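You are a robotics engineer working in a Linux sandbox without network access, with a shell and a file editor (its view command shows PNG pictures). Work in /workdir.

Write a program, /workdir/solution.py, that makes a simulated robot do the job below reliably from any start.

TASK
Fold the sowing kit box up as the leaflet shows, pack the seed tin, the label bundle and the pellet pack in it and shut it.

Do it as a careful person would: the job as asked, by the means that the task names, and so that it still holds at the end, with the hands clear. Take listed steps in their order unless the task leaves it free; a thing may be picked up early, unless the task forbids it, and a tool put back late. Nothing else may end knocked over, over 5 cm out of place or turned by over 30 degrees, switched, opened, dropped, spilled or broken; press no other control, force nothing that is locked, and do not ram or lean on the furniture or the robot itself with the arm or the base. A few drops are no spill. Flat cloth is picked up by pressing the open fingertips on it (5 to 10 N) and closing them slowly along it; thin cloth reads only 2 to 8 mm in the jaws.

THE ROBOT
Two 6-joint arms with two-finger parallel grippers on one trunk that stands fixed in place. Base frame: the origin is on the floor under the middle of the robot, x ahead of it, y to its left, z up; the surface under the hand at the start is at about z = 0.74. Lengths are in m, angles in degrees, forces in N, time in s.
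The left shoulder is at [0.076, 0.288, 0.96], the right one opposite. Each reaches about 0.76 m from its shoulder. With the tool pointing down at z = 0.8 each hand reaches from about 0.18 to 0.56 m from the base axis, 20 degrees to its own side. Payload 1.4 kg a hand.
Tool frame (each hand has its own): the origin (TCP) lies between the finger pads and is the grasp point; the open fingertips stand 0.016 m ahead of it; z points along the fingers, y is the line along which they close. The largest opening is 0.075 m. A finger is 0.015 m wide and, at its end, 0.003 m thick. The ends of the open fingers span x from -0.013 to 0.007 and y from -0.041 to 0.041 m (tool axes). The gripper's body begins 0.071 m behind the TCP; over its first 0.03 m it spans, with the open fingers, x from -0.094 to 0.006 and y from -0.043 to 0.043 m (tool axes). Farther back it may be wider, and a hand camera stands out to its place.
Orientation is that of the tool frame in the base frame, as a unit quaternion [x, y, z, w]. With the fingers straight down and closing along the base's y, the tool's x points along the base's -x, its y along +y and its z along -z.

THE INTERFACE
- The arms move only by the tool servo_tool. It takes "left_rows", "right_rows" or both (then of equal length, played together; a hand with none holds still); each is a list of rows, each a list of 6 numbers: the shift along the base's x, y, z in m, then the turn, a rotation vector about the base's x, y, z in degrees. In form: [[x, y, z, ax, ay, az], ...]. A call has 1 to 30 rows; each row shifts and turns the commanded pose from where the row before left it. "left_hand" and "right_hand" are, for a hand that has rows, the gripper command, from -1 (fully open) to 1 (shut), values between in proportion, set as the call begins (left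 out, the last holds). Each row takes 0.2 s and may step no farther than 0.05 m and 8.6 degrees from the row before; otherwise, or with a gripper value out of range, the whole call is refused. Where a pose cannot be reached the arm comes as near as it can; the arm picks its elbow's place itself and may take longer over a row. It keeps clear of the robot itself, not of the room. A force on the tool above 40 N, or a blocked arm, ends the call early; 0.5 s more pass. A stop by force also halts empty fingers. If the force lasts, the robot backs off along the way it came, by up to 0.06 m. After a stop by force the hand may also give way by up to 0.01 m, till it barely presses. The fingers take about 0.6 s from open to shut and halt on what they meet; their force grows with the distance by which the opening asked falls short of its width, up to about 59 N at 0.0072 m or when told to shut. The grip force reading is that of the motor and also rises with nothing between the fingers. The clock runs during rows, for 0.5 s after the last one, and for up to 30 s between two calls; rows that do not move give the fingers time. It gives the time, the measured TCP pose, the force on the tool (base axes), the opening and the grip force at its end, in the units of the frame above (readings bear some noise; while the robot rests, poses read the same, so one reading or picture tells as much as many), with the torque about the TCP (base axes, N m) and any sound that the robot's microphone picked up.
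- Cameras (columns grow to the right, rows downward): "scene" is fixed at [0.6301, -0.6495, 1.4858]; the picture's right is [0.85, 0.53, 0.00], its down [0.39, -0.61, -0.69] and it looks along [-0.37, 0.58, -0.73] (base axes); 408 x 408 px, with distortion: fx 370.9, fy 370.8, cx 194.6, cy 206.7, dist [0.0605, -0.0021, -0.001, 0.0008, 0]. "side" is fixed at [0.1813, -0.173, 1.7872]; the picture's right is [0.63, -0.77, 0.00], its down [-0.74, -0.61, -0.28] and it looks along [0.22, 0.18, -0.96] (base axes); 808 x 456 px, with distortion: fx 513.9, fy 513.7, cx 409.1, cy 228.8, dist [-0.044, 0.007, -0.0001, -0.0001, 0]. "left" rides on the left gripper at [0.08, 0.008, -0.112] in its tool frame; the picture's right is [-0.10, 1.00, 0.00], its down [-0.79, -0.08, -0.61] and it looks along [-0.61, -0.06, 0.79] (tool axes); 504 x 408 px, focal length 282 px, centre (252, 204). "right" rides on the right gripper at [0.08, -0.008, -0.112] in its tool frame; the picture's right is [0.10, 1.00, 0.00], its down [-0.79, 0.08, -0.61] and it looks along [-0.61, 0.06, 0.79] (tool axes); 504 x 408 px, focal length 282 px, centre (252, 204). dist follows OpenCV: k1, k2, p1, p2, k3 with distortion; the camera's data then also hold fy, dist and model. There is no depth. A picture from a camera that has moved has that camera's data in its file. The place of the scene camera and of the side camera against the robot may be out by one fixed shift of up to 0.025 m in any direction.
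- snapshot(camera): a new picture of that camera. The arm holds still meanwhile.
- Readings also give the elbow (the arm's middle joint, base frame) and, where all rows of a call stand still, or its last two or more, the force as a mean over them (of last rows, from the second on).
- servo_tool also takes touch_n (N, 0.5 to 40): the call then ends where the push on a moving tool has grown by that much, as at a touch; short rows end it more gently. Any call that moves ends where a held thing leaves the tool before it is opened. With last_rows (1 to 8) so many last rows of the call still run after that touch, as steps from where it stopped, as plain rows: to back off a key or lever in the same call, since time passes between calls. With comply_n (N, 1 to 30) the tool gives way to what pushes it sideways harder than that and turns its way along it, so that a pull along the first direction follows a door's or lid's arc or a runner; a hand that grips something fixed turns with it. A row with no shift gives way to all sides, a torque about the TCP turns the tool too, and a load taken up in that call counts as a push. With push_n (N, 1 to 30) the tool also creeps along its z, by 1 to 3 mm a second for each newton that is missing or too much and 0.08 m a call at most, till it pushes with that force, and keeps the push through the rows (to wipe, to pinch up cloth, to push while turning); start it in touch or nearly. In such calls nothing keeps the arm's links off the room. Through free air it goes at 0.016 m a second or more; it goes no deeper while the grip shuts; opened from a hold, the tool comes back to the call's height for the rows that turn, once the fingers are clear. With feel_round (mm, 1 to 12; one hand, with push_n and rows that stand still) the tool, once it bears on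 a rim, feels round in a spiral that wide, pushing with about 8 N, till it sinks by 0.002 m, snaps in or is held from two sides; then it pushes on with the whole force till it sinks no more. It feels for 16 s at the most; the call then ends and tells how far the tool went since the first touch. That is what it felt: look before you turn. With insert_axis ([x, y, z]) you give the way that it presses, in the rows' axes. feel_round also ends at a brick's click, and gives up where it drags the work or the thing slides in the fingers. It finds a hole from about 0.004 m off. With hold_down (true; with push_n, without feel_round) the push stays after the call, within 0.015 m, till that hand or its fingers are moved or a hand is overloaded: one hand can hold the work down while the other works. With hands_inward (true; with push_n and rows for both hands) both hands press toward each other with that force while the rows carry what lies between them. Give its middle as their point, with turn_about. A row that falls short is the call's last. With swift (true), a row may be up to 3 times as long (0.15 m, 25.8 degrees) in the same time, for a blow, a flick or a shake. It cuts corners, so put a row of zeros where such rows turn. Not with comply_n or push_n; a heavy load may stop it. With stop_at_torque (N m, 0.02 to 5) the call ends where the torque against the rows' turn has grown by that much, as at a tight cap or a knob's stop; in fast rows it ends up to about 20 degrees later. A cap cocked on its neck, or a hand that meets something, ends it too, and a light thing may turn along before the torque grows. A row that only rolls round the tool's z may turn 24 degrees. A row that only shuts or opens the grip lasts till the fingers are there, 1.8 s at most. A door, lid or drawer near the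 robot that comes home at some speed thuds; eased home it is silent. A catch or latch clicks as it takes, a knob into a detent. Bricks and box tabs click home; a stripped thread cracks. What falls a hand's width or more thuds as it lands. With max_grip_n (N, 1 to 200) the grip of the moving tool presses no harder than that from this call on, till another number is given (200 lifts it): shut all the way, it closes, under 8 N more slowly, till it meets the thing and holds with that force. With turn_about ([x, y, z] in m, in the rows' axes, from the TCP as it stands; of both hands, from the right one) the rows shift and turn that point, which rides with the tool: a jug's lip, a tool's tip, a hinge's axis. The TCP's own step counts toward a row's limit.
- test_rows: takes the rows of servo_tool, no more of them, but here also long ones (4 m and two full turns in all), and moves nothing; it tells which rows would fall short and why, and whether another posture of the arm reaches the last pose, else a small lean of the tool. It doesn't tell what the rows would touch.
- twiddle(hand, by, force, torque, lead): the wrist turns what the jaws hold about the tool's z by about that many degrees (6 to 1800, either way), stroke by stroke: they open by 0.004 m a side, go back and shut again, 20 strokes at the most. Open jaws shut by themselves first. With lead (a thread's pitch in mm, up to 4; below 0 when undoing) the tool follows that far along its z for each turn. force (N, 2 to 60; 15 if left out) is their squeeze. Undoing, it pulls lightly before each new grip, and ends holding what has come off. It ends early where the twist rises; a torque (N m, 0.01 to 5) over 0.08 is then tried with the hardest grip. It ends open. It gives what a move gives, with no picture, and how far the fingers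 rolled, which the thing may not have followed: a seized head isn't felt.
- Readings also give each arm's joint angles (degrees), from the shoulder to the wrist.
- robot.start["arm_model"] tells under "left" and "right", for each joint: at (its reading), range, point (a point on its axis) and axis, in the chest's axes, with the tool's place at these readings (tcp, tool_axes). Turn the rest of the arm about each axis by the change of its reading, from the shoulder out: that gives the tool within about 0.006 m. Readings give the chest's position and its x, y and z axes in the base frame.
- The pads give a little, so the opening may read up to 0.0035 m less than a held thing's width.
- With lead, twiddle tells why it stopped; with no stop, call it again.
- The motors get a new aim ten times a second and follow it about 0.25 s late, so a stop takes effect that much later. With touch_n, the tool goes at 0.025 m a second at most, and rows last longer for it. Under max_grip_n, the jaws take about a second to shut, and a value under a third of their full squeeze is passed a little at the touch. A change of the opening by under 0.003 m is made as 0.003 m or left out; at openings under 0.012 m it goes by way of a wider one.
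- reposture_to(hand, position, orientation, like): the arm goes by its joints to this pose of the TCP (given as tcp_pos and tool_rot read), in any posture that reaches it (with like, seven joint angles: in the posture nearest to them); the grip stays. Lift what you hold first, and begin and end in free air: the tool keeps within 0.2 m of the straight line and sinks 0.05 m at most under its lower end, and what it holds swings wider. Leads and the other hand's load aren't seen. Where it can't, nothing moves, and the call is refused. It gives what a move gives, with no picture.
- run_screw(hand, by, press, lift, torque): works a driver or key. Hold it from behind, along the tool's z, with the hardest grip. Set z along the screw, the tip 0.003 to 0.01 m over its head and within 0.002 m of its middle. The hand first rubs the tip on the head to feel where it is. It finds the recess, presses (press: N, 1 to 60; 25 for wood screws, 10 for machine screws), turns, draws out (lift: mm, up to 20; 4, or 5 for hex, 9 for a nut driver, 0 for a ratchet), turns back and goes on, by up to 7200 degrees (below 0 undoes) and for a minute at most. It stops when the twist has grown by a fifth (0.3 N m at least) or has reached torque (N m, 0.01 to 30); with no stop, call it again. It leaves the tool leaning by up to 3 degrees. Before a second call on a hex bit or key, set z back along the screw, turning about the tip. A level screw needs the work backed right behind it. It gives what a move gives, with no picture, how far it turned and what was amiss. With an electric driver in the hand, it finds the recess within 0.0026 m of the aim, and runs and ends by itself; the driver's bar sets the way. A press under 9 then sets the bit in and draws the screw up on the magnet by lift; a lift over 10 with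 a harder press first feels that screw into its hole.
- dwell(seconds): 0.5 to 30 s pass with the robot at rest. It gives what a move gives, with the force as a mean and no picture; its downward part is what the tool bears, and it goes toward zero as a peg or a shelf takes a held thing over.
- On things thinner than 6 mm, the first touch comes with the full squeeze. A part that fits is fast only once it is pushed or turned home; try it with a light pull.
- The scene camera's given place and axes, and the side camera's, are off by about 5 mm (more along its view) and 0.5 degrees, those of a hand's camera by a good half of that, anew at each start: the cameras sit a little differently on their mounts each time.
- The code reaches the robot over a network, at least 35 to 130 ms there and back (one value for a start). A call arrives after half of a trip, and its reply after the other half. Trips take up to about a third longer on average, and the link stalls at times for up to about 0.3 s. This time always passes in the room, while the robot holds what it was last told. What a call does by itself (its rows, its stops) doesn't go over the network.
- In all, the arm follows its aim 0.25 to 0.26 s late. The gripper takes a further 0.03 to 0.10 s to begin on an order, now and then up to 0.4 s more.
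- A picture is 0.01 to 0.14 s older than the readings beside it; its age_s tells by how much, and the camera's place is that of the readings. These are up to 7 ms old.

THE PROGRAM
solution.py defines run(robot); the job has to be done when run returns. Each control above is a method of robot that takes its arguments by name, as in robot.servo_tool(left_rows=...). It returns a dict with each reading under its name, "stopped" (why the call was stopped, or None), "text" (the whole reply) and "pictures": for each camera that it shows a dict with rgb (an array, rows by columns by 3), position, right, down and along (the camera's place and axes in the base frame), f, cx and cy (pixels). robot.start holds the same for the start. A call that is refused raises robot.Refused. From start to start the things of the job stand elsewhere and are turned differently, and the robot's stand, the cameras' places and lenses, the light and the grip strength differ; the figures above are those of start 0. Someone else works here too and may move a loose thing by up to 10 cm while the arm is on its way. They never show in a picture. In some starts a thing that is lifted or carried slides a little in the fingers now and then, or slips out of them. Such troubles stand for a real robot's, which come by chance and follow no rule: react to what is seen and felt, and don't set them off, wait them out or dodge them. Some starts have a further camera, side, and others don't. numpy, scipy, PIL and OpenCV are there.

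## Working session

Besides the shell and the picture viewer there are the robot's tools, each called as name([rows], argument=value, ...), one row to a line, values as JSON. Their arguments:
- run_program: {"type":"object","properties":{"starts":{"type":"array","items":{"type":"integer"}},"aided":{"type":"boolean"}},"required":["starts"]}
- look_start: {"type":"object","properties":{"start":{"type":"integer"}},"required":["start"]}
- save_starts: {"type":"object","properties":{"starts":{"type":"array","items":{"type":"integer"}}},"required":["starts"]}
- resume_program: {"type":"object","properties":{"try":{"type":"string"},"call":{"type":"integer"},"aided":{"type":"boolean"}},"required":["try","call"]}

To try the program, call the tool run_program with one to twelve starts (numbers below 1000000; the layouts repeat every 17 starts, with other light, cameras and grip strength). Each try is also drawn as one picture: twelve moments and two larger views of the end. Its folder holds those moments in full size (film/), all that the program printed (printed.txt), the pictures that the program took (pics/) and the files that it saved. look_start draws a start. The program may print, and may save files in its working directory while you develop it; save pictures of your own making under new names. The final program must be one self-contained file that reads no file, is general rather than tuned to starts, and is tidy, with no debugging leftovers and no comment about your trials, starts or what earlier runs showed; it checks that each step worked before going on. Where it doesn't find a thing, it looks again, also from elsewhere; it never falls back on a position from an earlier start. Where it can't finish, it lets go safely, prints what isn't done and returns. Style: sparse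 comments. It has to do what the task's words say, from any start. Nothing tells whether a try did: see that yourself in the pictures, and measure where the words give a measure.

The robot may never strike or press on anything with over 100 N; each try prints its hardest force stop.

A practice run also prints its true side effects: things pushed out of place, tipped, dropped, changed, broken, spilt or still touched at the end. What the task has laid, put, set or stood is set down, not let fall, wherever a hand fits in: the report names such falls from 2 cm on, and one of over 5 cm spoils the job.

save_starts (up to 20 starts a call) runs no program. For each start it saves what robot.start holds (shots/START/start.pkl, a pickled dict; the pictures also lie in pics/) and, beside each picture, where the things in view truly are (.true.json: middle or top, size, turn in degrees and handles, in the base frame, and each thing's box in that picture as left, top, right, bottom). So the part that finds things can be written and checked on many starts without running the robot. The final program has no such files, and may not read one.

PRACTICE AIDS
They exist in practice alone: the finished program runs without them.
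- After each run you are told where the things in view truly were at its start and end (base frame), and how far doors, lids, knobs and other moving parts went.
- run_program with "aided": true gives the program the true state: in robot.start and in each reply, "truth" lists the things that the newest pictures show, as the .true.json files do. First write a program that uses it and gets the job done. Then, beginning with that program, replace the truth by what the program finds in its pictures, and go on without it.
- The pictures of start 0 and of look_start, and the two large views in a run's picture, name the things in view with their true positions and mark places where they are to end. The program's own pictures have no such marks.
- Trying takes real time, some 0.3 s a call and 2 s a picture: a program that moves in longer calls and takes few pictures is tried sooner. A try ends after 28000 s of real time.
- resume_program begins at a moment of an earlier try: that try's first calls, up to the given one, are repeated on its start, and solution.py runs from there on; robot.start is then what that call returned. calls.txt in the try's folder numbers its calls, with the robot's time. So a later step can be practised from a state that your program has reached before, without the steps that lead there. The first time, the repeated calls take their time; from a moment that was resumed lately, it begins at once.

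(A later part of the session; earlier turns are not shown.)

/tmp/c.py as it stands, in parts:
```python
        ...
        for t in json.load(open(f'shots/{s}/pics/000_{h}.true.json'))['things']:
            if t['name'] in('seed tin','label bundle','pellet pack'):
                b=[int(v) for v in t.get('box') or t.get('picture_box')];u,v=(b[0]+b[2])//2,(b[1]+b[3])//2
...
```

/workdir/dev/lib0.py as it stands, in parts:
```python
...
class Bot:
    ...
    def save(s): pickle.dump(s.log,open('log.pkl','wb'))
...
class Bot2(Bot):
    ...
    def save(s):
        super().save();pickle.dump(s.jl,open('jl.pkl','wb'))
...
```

```bash
cd /workdir && sed -i "s/if t\['name'\] in('seed tin','label bundle','pellet pack'):/if t['name'] in('seed tin','label bundle','pellet pack') and t.get('box'):/" /tmp/c.py && python /tmp/c.py && python -c "
from PIL import Image
i=Image.open('pics/m.png');i.resize((i.width*1,i.height*1)).save('pics/m.png');print(i.size)"
```

```text
(1600, 240)
```

View /workdir/pics/m.png

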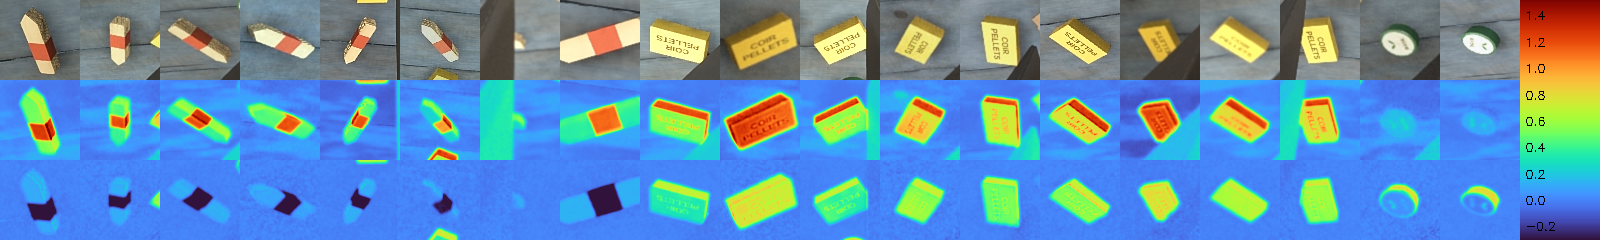

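```bash
cd /workdir && cat dev/t7.py; for r in 043 044 045; do echo "--- $r"; ./oe $r | cut -c1-130 | grep -vE "^==" | tail -22; done
```

```text
def run(robot):
    spy,job=aided_job(robot);arms=job.arms;spy.verbose=False
    name='left side';out=-EX;hand='right'
    stance=[f for f in job.stances('left',[(0.02,0.02)],[job.box],20) if (-f[2][2][:,2]@job.box.axes)[1]>0.45][0][2]
    job.hold(*stance);first=True
    for flip,lean,roll,w,F,down in ((1,10,-6,.06,8,4),(1,10,-6,.06,8,4),(1,0,-4,.075,8,4),(1,0,-4,.075,8,9),(1,0,-4,.075,5,9),(1,0,-4,.075,11,9),(1,0,-15,.03,8,9),(1,-10,-4,.075,8,9)):
        job.box=box=spy.box();job.held_at=arms.point('left',stance[3]);outward=box.axes@out
        R,point=job.astride_tool(out,roll,vec(0,w/2,TIP),flip,lean)
        edge=box.world(vec(-0.1303,-0.02,0));start=edge+0.008*outward
        if first: job.travel(hand,solve(hand,start+0.06*EZ,R,point),w);first=False
        job.bear(hand,[solve(hand,start+0.02*EZ,R,point)],np.zeros(3),w)
        start=start+arms.settle(hand,start+0.006*EZ,R,point,0.002)
        job.bear(hand,[solve(hand,start,R,point,-down*EZ)],np.zeros(3),step=0.006)
        def st():
            p,Rm=arms.pose(hand);l=box.local(p+Rm@point)*1e3
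            return f"({l[0]:.1f},{l[2]:.1f} r{rotvec(Rm@R.T)@np.cross(outward,EZ)+roll:.1f} LS{spy.box().angles[name]:.1f})"
        o=st();place=np.r_[edge[:2],arms.point(hand,point)[2]];push=-F*outward
        job.bear(hand,[solve(hand,place,R,point,push-down*EZ-outward)],push,step=0.008);o+=st()
        place=arms.point(hand,point)
        for f,h in ((-2,0),(0,0),(1,0.002),(2,0.005),(2.5,0.009),(3,0.012)):
            job.bear(hand,[solve(hand,place+h*EZ,R,point,push+f*EZ)],push,step=0.008);o+=st()
            if (place-arms.point(hand,point))@outward>0.012 and not MOCK: break
        say(flip,lean,roll,w,F,down,o)
        job.bear(hand,[solve(hand,arms.point(hand,point)+0.003*EZ,R,point),solve(hand,start+0.02*EZ,R,point)],np.zeros(3),step=0.015)
    spy.summary()
--- 043
#351 L[-9 100 2] w0 f[-2 2 -8] R[6 -55 38] w38 f[2 3 -5] WT=62 IW=47 LS=86 box 398 87 16.0 | err 51 49 [-1 -6 -4] slid [-1 -1 0] f
#352 L[-8 99 2] w0 f[0 0 -8] R[6 -54 37] w38 f[3 4 -5] WT=66 RS=88 | err 53 50 [-1 -8 -5] slid [-1 -2 0] ff [0 -2.2 -3.2] felt [0.
#353 L[-8 99 2] w0 f[-1 0 -10] R[6 -56 35] w36 f[0 3 -6] WT=68 IW=49 LS=87 LFE=94 | err 54 51 [-1 -7 -5] slid [-1 -2 0] ff [0 -1.4
#354 L[-8 99 2] w0 f[-1 -1 -10] R[6 -57 31] w33 f[-2 3 -5] FW=90 WT=76 IW=51 LS=88 LFE=93 | err 55 53 [-1 -7 -2] slid [-1 -2 0] ff
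#355 L[-5 93 5] w0 f[0 1 0] R[7 -61 30] w29 f[-3 -1 -2] FW=87 WT=86 IW=52 LS=89 LFE=89 RS=89 RFE=89 box 398 89 16.0 stopped in row
#356 L[-7 96 1] w0 f[0 -2 -14] R[4 -57 18] w33 f[-1 3 -2] FW=90 WT=95 IW=49 LS=90 LFE=90 RS=90 RFE=90 box 398 90 16.1 | err 57 57 
#357 L[-7 96 1] w0 f[0 -1 -14] R[4 -61 15] w25 f[0 2 -4] FW=89 WT=97 IW=58 | err 61 60 [2 -8 6] slid [1 -2 0] ff [0 0 -4.0] felt [
#358 L[-3 92 5] w0 f[0 -1 0] R[6 -65 18] w22 f[-1 0 1] FW=88 WT=86 IW=76 stopped in row 1 (right hand): the held thing left the to
#359 L[-5 98 1] w0 f[1 1 -14] R[5 -65 15] w22 f[0 -1 -2] FW=89 WT=88 IW=75 | err 64 63 [4 -6 4] slid [4 0 0] ff [0 0 -4.0] felt [-
#360 L[-5 98 1] w0 f[0 0 -14] R[5 -66 16] w20 f[-1 0 -3] FW=90 WT=80 IW=84 | err 67 63 [3 -9 1] slid [4 0 0] ff [0 0 -4.0] felt [0
#361 L[-6 98 1] w0 f[1 0 -15] R[5 -66 16] w20 f[-3 -2 -3] WT=79 IW=86 | err 67 64 [1 -8 1] slid [2 0 0] ff [0 0 -4.0] felt [0.8 -2
#362 L[-6 98 1] w0 f[0 1 -13] R[6 -69 17] w18 f[0 -1 -2] WT=76 IW=91 BW=1 box 398 90 16.1 tilt1 | err 68 65 [1 -7 0] slid [2 0 0] 
#363 L[-6 99 1] w0 f[-2 2 -14] R[6 -70 18] w17 f[0 -1 -3] WT=73 IW=96 | err 69 66 [1 -5 -2] slid [3 1 0] ff [0 0 -4.0] felt [1.1 -
#364 L[-6 99 0] w0 f[0 3 -15] R[6 -72 20] w16 f[1 -1 -3] WT=71 IW=101 BW=2 box 398 91 16.2 tilt2 | err 70 67 [1 -5 -5] slid [3 2 0
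#365 L[-6 99 0] w0 f[-1 2 -15] R[6 -74 17] w15 f[3 -1 -4] WT=69 IW=104 BW=1 box 398 91 16.2 tilt1 | err 70 68 [0 -3 -1] slid [3 2 
#366 L[-7 99 0] w0 f[-1 3 -15] R[6 -75 16] w15 f[2 -1 -4] IW=106 BW=0 box 398 91 16.2 | err 70 69 [0 -2 0] slid [2 2 0] ff [0 0 -4
#367 L[-6 99 0] w0 f[-2 3 -12] R[6 -76 15] w14 f[0 -3 -6] IW=107 | err 70 69 [0 -2 1] slid [2 1 0] ff [0 0 -4.0] felt [1.6 -4.4 -3
#368 L[-7 98 0] w0 f[-3 2 -15] R[6 -76 15] w14 f[4 -1 -3] IW=108 | err 70 69 [0 -2 0] slid [2 1 0] ff [0 0 -4.0] felt [1.6 -4.4 -3
#369 L[-6 99 0] w0 f[-1 2 -15] R[6 -77 15] w14 f[0 -4 -4] WT=70 LS=89 | err 70 70 [0 -1 0] slid [2 1 0] ff [0 0 -4.0] felt [1.3 -4
#370 R[6 -77 16] w11 f[6 -2 -4] WT=69 IW=111
#371 R[6 -77 16] w11 f[2 -2 -3]  box 398 91 16.2 tilt1
jaws 0.0107 24.1
--- 044
#381 R[6 -73 14] w8 f[0 0 -6] IW=109 BW=0 L=0 box 398 90 16.2
roll -8 f 8 [89.9 68.7 108.7] tab [0.00 -68.03 2.84] 58.4 0.0085
#382 R[4 -70 18] w9 f[3 3 -8] IW=107 BW=2 box 399 90 16.2 tilt2
roll 0 f 8 [90.5 68.7 107.0] tab [0.00 -66.56 2.82] 58.9 0.0089
#383 R[4 -69 27] w9 f[5 6 -11] IW=106 BW=6 box 399 91 16.3 tilt5
roll 6 f 8 [90.5 68.7 105.9] tab [0.00 -65.61 2.89] 58.7 0.0092
#384 R[5 -70 18] w8 f[1 1 -2] IW=108 BW=1 LS=88 box 400 91 16.4 tilt1 stopped in row 3 (right hand): the force on the tool passed 
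roll -8 f 8 [90.4 68.7 108.5] tab [-0.00 -67.85 2.77] 58.8 0.0085
#385 R[4 -71 18] w9 f[1 1 0]  box 400 92 16.2 tilt1
#386 R[4 -71 18] w9 f[0 1 0]
w 0.008 [90.4 68.7 108.0] tab [-0.00 -67.42 2.79] 9.2 0.0092
#387 R[5 -71 18] w12 f[1 0 0] IW=107 BW=0 RBE=80 box 400 92 16.2
#388 R[5 -71 18] w12 f[0 1 -1]
w 0.011 [89.9 68.7 107.0] tab [0.00 -66.57 2.93] 5.0 0.0118
#389 R[5 -70 18] w13 f[-2 0 -1] IW=105 box 400 91 16.3
#390 R[5 -70 18] w13 f[0 1 -1]
w 0.014 [89.6 68.7 104.9] tab [-0.00 -64.78 3.16] 5.3 0.0133
#391 R[5 -72 19] w9 f[0 1 -2] IW=110 box 400 94 16.2
#392 R[5 -72 18] w9 f[0 0 0]
w 0.008 [90.5 68.7 110.5] tab [0.00 -69.57 2.71] 11.5 0.0092
#393 L[32 48 100] w0 f[-1 0 0] RS=88 RBE=81 box 406 98 14.1
-inf [-60.0 -72.0 54.0]
--- 045
#392 R[2 -72 7] w13 f[0 0 -4] WT=69 IW=109
roll 0 f 7 side [90.5 68.7 109.1] tab [-0.00 -68.36 2.73] 5.6 0.0129
#394 R[1 -74 7] w14 f[2 2 -4] WT=73 IW=107
roll 4 f 7 side [90.5 73.0 107.2] tab [0.00 -70.26 2.23] 10.4 0.0141
#396 R[1 -73 7] w13 f[0 0 0] WT=75 IW=105 box 399 91 16.9 stopped in row 2 (right hand): the held thing left the tool; the command
roll 0 f 7 side [90.5 74.9 105.4] tab [-0.00 -70.29 2.02] 1.9 0.0126
#398 R[1 -74 5] w12 f[-3 -1 -5]  box 399 91 16.8
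roll -4 f 7 side [89.8 75.4 104.8] tab [-0.00 -70.19 2.04] 0.1 0.0122
#400 R[2 -74 5] w12 f[-1 -1 1] IW=104 box 399 90 16.2
roll -8 f 3 side [89.6 75.4 103.5] tab [-0.00 -69.08 2.08] 0.0 0.0122
#402 R[2 -73 5] w16 f[-1 -1 0]  box 399 89 16.2
#403 R[2 -73 5] w16 f[-1 0 -1]
w 0.016 side [89.6 75.4 103.5] tab [-0.00 -69.08 2.08] 0.2 0.0163
#405 R[1 -75 5] w20 f[-1 0 0]  box 399 90 16.2
#406 R[1 -75 5] w20 f[-1 -1 -1]
w 0.02 side [89.6 75.4 103.5] tab [-0.00 -69.08 2.08] 0.1 0.0204
#408 R[1 -75 5] w26 f[-1 -1 -1]
#409 R[1 -75 5] w26 f[-1 -1 0]
w 0.026 side [89.6 75.4 103.5] tab [-0.00 -69.08 2.08] 0.1 0.0263
#411 R[0 -76 5] w35 f[0 -1 -1]
#412 R[0 -76 5] w35 f[-1 0 -1] RBE=80
w 0.035 side [89.6 75.4 103.5] tab [-0.00 -69.08 2.08] 0.1 0.0352
```

```bash
cd /workdir && wc -l src/*.py dev/*.py && cat mk && cat src/a_kin.py src/b_box.py
```

```text
   173 src/a_kin.py
   142 src/b_box.py
   125 src/c_arms.py
   247 src/d_eyes.py
   110 src/e_job.py
   350 src/f_two.py
   184 src/g_lid.py
    28 dev/col.py
    43 dev/dry.py
    16 dev/e1.py
    25 dev/e2.py
    25 dev/e3.py
    30 dev/e4.py
    30 dev/e5.py
    27 dev/e6.py
    40 dev/feas.py
    28 dev/fit0.py
    70 dev/fit1.py
    38 dev/fit2.py
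    19 dev/fr.py
    29 dev/geo.py
    17 dev/hs.py
     6 dev/jl.py
    24 dev/kin.py
    15 dev/kin0.py
    11 dev/lf.py
   146 dev/lib0.py
    14 dev/mont.py
   225 dev/old_pincer.py
   259 dev/old_two.py
    18 dev/p1.py
    40 dev/plan.py
    96 dev/shim.py
    10 dev/slot.py
     6 dev/t1.py
     9 dev/t10.py
     7 dev/t11.py
    16 dev/t2.py
    22 dev/t3.py
    16 dev/t4.py
    13 dev/t5.py
    10 dev/t6.py
    25 dev/t7.py
    27 dev/t8.py
    11 dev/t9.py
    15 dev/top.py
    36 dev/v0.py
  2873 total
#!/bin/bash
# mk test.py [start] [run call]
cd /workdir; python - "$3" "$4" > /tmp/state.py <<'P'
import sys,glob,pickle
b=pickle.dumps(pickle.load(open(glob.glob(f'runs/{sys.argv[1]}*/states.pkl')[0],'rb'))[int(sys.argv[2])]) if sys.argv[1] else None
print('\nSTATE_BYTES =',repr(b))
P
cat src/*.py /tmp/state.py dev/shim.py "$1" > solution.py; python dev/dry.py ${2:-0}
import functools
import itertools
import re

import cv2
import numpy as np
from scipy.spatial import ConvexHull
from scipy.spatial.distance import cdist
from scipy.spatial.transform import Rotation as Rot

HANDS = ('left', 'right')
SIDE = {'left': 1, 'right': -1}
OTHER = {'left': 'right', 'right': 'left'}
EX, EY, EZ = np.eye(3)
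DOWN = np.diag([-1.0, 1.0, -1.0])
TABLE = 0.74
TIP = 0.016
WIDE = 0.075
WRIST = np.array([0.044, 0.0, 0.1663])
LIMITS = np.array([[-148, 148], [-88, 118], [2, 175], [-88, 88], [-88, 88], [-118, 118]])
STIFFNESS = np.array([80.0, 80.0, 80.0, 10.0, 10.0, 10.0])


def vec(*v):
    return np.array(v, float)


def unit(v):
    v = np.asarray(v, float)
    return v / np.linalg.norm(v, axis=-1, keepdims=True)


def sind(a):
    return np.sin(np.radians(a))


def cosd(a):
    return np.cos(np.radians(a))


def wrap(a, period=360):
    return (a + period / 2) % period - period / 2


def grid(*values):
    return np.array(list(itertools.product(*values)), float).T


def rot(axis, deg):
    x, y, z = axis
    k = np.array([[0, -z, y], [z, 0, -x], [-y, x, 0]], float)
    a = np.asarray(deg, float)[..., None, None]
    return np.eye(3) + sind(a) * k + (1 - cosd(a)) * (k @ k)


def rotvec(R):
    return Rot.from_matrix(R).as_rotvec(degrees=True)


def apply(R, v):
    return (R @ np.asarray(v, float)[..., None])[..., 0]


def shoulder(hand):
    return vec(0.06, 0.3 * SIDE[hand], 0.96)


def chain(hand, q):
    """Tool position and axes, joint points and joint axes for joint angles q (..., 6)."""
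    q = np.asarray(q, float)
    p = np.broadcast_to(shoulder(hand), q.shape[:-1] + (3,))
    R = np.eye(3)
    points, axes = [], []
    links = ((EZ, 0, (0.02, 0, 0)), (EY, 0, (0, 0, 0.264)), (EY, -90, (0.245, 0, 0.06)),
             (EY, -90, (0, 0, -0.074)), (EX, 0, (0, 0, 0)), (EZ, 0, DOWN @ WRIST))
    for i, (axis, zero, link) in enumerate(links):
        R = R @ rot(axis, q[..., i] + zero)
        points.append(p)
        axes.append(R @ axis)
        p = p + R @ np.array(link, float)
    return p, R @ DOWN, np.stack(points, -2), np.stack(axes, -2)


def fk(hand, q):
    return chain(hand, q)[:2]


def ik(hand, p, R):
    """Joint angles for a tool pose, and how far (degrees) they stay from their limits."""
    w = p - R @ WRIST - shoulder(hand)
    turn = np.degrees(np.arctan2(w[..., 1], w[..., 0]))
    M = rot(EZ, -turn) @ R @ DOWN
    pitch = np.degrees(np.arctan2(M[..., 0, 2], M[..., 2, 2]))
    lean = np.degrees(np.arcsin(np.clip(-M[..., 1, 2], -1, 1)))
    roll = np.degrees(np.arctan2(M[..., 1, 0], M[..., 1, 1]))
    r = np.hypot(w[..., 0], w[..., 1]) - 0.02 + 0.074 * sind(pitch)
    z = w[..., 2] + 0.074 * cosd(pitch)
    upper, fore, d = 0.264, np.hypot(0.245, 0.06), np.hypot(r, z)
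    bend = np.arccos(np.clip((d * d - upper ** 2 - fore ** 2) / (2 * upper * fore), -1, 1))
    lift = np.degrees(np.arctan2(r, z) - np.arctan2(fore * np.sin(bend), upper + fore * np.cos(bend)))
    elbow = np.degrees(bend + np.arctan2(0.06, 0.245))
    q = np.stack([turn, lift, elbow, pitch + 180 - lift - elbow, lean, roll], -1)
    return q, np.minimum(joint_room(q), (upper + fore - d) * 500)


def joint_room(q):
    return np.minimum(q - LIMITS[:, 0], LIMITS[:, 1] - q).min(-1)


def jacobian(hand, q, point):
    """How a point of the tool moves with each joint, (..., 6, 3)."""
    p, R, points, axes = chain(hand, q)
    return np.cross(axes, (p + apply(R, point))[..., None, :] - points)


def hand_spheres(hand, width):
    rows = [(-0.044, 0, -0.10, 0.032), (-0.044, 0, -0.135, 0.032), (-0.044, 0, -0.166, 0.035),
            (-0.078, 0, -0.092, 0.022), (0.085, 0.008 * SIDE[hand], -0.118, 0.026), (0.03, 0, -0.125, 0.012)]
    for s in (-1, 1):
        y = s * width / 2
        rows += [(0.001, y + s * 0.002, 0.010, 0.007), (-0.005, y + s * 0.005, -0.008, 0.013),
                 (-0.008, y + s * 0.012, -0.038, 0.018), (-0.035, y + s * 0.012, -0.042, 0.02),
                 (-0.015, s * 0.03, -0.072, 0.022), (-0.06, s * 0.03, -0.072, 0.022)]
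    return np.array(rows)


def arm_spheres(hand, q, width):
    """Spheres (..., n, 4) that wrap the hand and the forearm."""
    p, R, joints, axes = chain(hand, q)
    s = hand_spheres(hand, width)
    t = vec(0, 0.2, 0.4, 0.6, 0.8, 1)[:, None]
    centres = np.concatenate([p[..., None, :] + s[:, :3] @ np.swapaxes(R, -1, -2),
                              joints[..., 4:5, :] + 0.068 * axes[..., 4:5, :],
                              joints[..., 3:4, :] * (1 - t) + joints[..., 2:3, :] * t], -2)
    radii = np.r_[s[:, 3], 0.043, 0.05, [0.04] * 5]
    return np.concatenate([centres, np.broadcast_to(radii[:, None], centres.shape[:-1] + (1,))], -1)


def sphere_gap(a, b):
    """The gap between each set of spheres in a (..., n, 4) and each in b (..., m, 4)."""
    first, second = a.reshape(-1, 4), b.reshape(-1, 4)
    gaps = cdist(first[:, :3], second[:, :3]) - first[:, 3:]
    gaps = gaps.reshape(-1, a.shape[-2], len(second)).min(1) - second[:, 3]
    return gaps.reshape(a.shape[:-2] + b.shape[:-1]).min(-1)


def trunk_gap(spheres):
    s = spheres[..., :-3, :]
    front = np.where(s[..., 2] - s[..., 3] < 0.87, 0.16, 0.125)
    return (s[..., 0] - s[..., 3] - front).min(-1)


def finger_points(width, levels=25):
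    """Points on the fingers' edges (tool frame); the first lies midway between their tips."""
    rows = [(0.0015, 0, TIP)]
    for z in np.linspace(TIP, -0.058, levels):
        back = max(-0.004 - 0.9 * (TIP - z), -0.056)
        thick = np.interp(z, (-0.058, -0.04, -0.02, 0, TIP), (0.03, 0.024, 0.015, 0.008, 0.003))
        for x in np.linspace(back, 0.007, 2 + int(-back / 0.012)):
            rows += [(x, s * (width / 2 + t), z) for s in (-1, 1) for t in (0, thick)]
    return np.array(rows)


@functools.lru_cache(maxsize=None)
def hand_points(hand, width):
    """Points on the surface of the fingers, the rail, the motor and the camera (tool frame)."""
    rows = list(finger_points(width, 11)[1:])
    rows += itertools.product(np.linspace(-0.08, 0.008, 6), np.linspace(-0.048, 0.048, 7), (-0.062, -0.088))
    rows += itertools.product((-0.094,), (-0.018, 0, 0.018), (-0.075, -0.093, -0.112))
    eye = vec(0.088, 0.008 * SIDE[hand], -0.122)
    rows += [eye + rot(EY, -38) @ d for d in itertools.product((-0.021, 0, 0.021), (-0.021, 0.021), (-0.012, 0.012))]
    rows += [(x, 0, -0.125) for x in (0.01, 0.03, 0.05)]
    return np.array(rows)


CARD = 0.003
CREASE = 1.75
LEAFLET_LEAN = 20.0
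LEAFLET_HEIGHT = 0.28


def mirrored(half):
    return half + [(-x, y) for x, y in half[::-1]]


def blank_panels():
    """Name -> (parent, middle of the crease, outward direction, outline) of the flat blank."""
    panels = {
        'base': (None, (0, 0), (0, 1), mirrored([(81.5, -76.6), (81.5, 76.5)])),
        'front wall': ('base', (0, -76.6), (0, -1), mirrored([(82.5, -124.7), (82.5, -76.6)])),
        'wall top': ('front wall', (0, -124.7), (0, -1), mirrored([(79.5, -131.5), (79.5, -124.7)])),
        'inner wall': ('wall top', (0, -131.5), (0, -1), mirrored([(76.5, -177.8), (79, -131.5)])),
        'back wall': ('base', (0, 76.5), (0, 1), mirrored([(81.5, 76.5), (81.5, 124.3)])),
        'lid': ('back wall', (0, 124.3), (0, 1), mirrored([(77, 124.3), (77, 267.6)])),
        'lid flap': ('lid', (0, 267.6), (0, 1), mirrored([(73, 267.6), (61, 310.1)])),
    }
    right = {
        'side': ('base', (81.5, 0), (1, 0), [(81.5, -73.3), (130.3, -73.3), (130.3, 73.3), (81.5, 73.3)]),
        'front ear': ('side', (106.8, -73.3), (0, -1),
                      [(85, -133.2), (118, -133.2), (128.5, -115), (128.5, -73.3), (85, -73.3)]),
        'back ear': ('side', (106.8, 73.3), (0, 1), [(85, 73.3), (128.5, 73.3), (128.5, 110), (118, 130), (85, 130)]),
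        'lid wing': ('lid', (77, 198), (1, 0), [(77, 132), (86, 134.5), (95, 141), (104, 151), (112, 163),
                                                (117.7, 176), (117.7, 247), (77, 262.5)]),
    }
    for word, s in (('left', -1), ('right', 1)):
        for name, (parent, crease, out, outline) in right.items():
            panels[f'{word} {name}'] = (f'{word} side' if parent == 'side' else parent, (s * crease[0], crease[1]),
                                        (s * out[0], out[1]), [(s * x, y) for x, y in outline[::s]])
    return {name: (parent, vec(*crease, CARD * 500) / 1000, vec(*out, 0), np.array(outline) / 1000)
            for name, (parent, crease, out, outline) in panels.items()}


PANELS = blank_panels()
EXTENTS = {name: (np.r_[panel[3].min(0), 0], np.r_[panel[3].max(0), CARD]) for name, panel in PANELS.items()}


def slab_gap(points, slabs, far=0.016):
    """The least distance, up to `far`, from each set of points (..., n, 3) to slabs (axes, origin, low and high corner)."""
    flat = points.reshape(-1, 3)
    least = np.full(len(flat), far)
    bounds = [(R @ (low + high) / 2 + t, np.abs(R) @ (high - low) / 2 + far) for R, t, low, high in slabs]
    near = np.flatnonzero(flat[:, 2] < max((middle[2] + half[2] for middle, half in bounds), default=0))
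    x, y, z = flat[near].T.copy()
    for (R, t, low, high), (middle, half) in zip(slabs, bounds):
        i = near[(np.abs(x - middle[0]) < half[0]) & (np.abs(y - middle[1]) < half[1]) & (np.abs(z - middle[2]) < half[2])]
        p = (flat[i] - t) @ R
        least[i] = np.minimum(least[i], np.linalg.norm(np.maximum(np.maximum(low - p, p - high), 0), axis=1))
    return least.reshape(points.shape[:-1]).min(-1)


def raised(states):
    """The slabs of all panels that are off the table in any of these states."""
    return list({np.round(slab[0], 2).tobytes() + slab[2].tobytes(): slab for s in states for slab in s.slabs(s.flat())}.values())


class Box:
    """Where the box stands and how far each crease is folded."""

    def __init__(self, x, y, yaw, angles=None):
        self.x, self.y, self.yaw = x, y, yaw
        self.angles = dict.fromkeys(PANELS, 0.0) if angles is None else dict(angles)
        self.placed = {}

    def but(self, **angles):
        return Box(self.x, self.y, self.yaw, {**self.angles, **{k.replace('_', ' '): v for k, v in angles.items()}})

    def bent(self, angles):
        return Box(self.x, self.y, self.yaw, {**self.angles, **angles})

    @property
    def axes(self):
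        return rot(EZ, self.yaw)

    def world(self, p):
        return np.asarray(p, float) @ self.axes.T + (self.x, self.y, TABLE)

    def local(self, p):
        return (np.asarray(p, float) - (self.x, self.y, TABLE)) @ self.axes

    def frames(self):
        """Name -> (R, t) that take points of the flat blank to where that panel has them."""
        frames = self.placed
        for name, (parent, crease, out, _) in PANELS.items():
            if name in frames:
                break
            if parent is None:
                frames[name] = self.axes, vec(self.x, self.y, TABLE)
            else:
                R, t = frames[parent]
                fold = rot((out[1], -out[0], 0), self.angles[name])
                frames[name] = R @ fold, t + R @ (crease - fold @ crease)
        return frames

    def slabs(self, skip=()):
        return [(R, t, *EXTENTS[name]) for name, (R, t) in self.frames().items() if name not in skip]

    def flat(self):
        """The panels that lie on the table."""
        return [n for n, (R, t) in self.frames().items() if R[2, 2] > 0.97 and (R @ PANELS[n][1] + t)[2] < TABLE + 0.01]

    def hinge(self, name):
        """A point on a crease and the axis about which it folds."""
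        _, crease, out, _ = PANELS[name]
        R, t = self.frames()[name]
        return R @ crease + t, R @ np.cross(out, EZ)

    def spring(self, name, angle):
        """The moment that holds a crease at an angle, from where it rests now."""
        _, crease, out, outline = PANELS[name]
        edge = outline[np.abs((outline - crease[:2]) @ out[:2]) < 0.001]
        strain = min(angle - self.angles[name], 17.5 + 0.3 * max(angle, 25))
        return CREASE * np.ptp(edge, axis=0).max() * np.radians(strain + 6)


def rest_after(angle):
    return float(np.clip(0.62 * (angle - 18), 0, 95))


def reach_of(name):
    _, crease, out, outline = PANELS[name]
    return ((outline - crease[:2]) @ out[:2]).max()


class Leaflet:
    """The leaflet's stand, as a board that leans back from the line between its two front feet."""

    def __init__(self, right, left):
        self.middle, self.half = (right + left) / 2, np.linalg.norm(left - right) / 2
        along = unit(left - right)
        self.axes = np.c_[np.cross(along, EZ), along, EZ]

    def gap(self, spheres):
        x, y, z = np.moveaxis((spheres[..., :3] - self.middle) @ self.axes, -1, 0)
        out = np.stack([z * sind(LEAFLET_LEAN) - x * cosd(LEAFLET_LEAN), np.abs(y) - self.half, z - LEAFLET_HEIGHT], -1)
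        return (np.linalg.norm(np.maximum(out, 0), axis=-1) + np.minimum(out.max(-1), 0) - spheres[..., 3]).min(-1)
```

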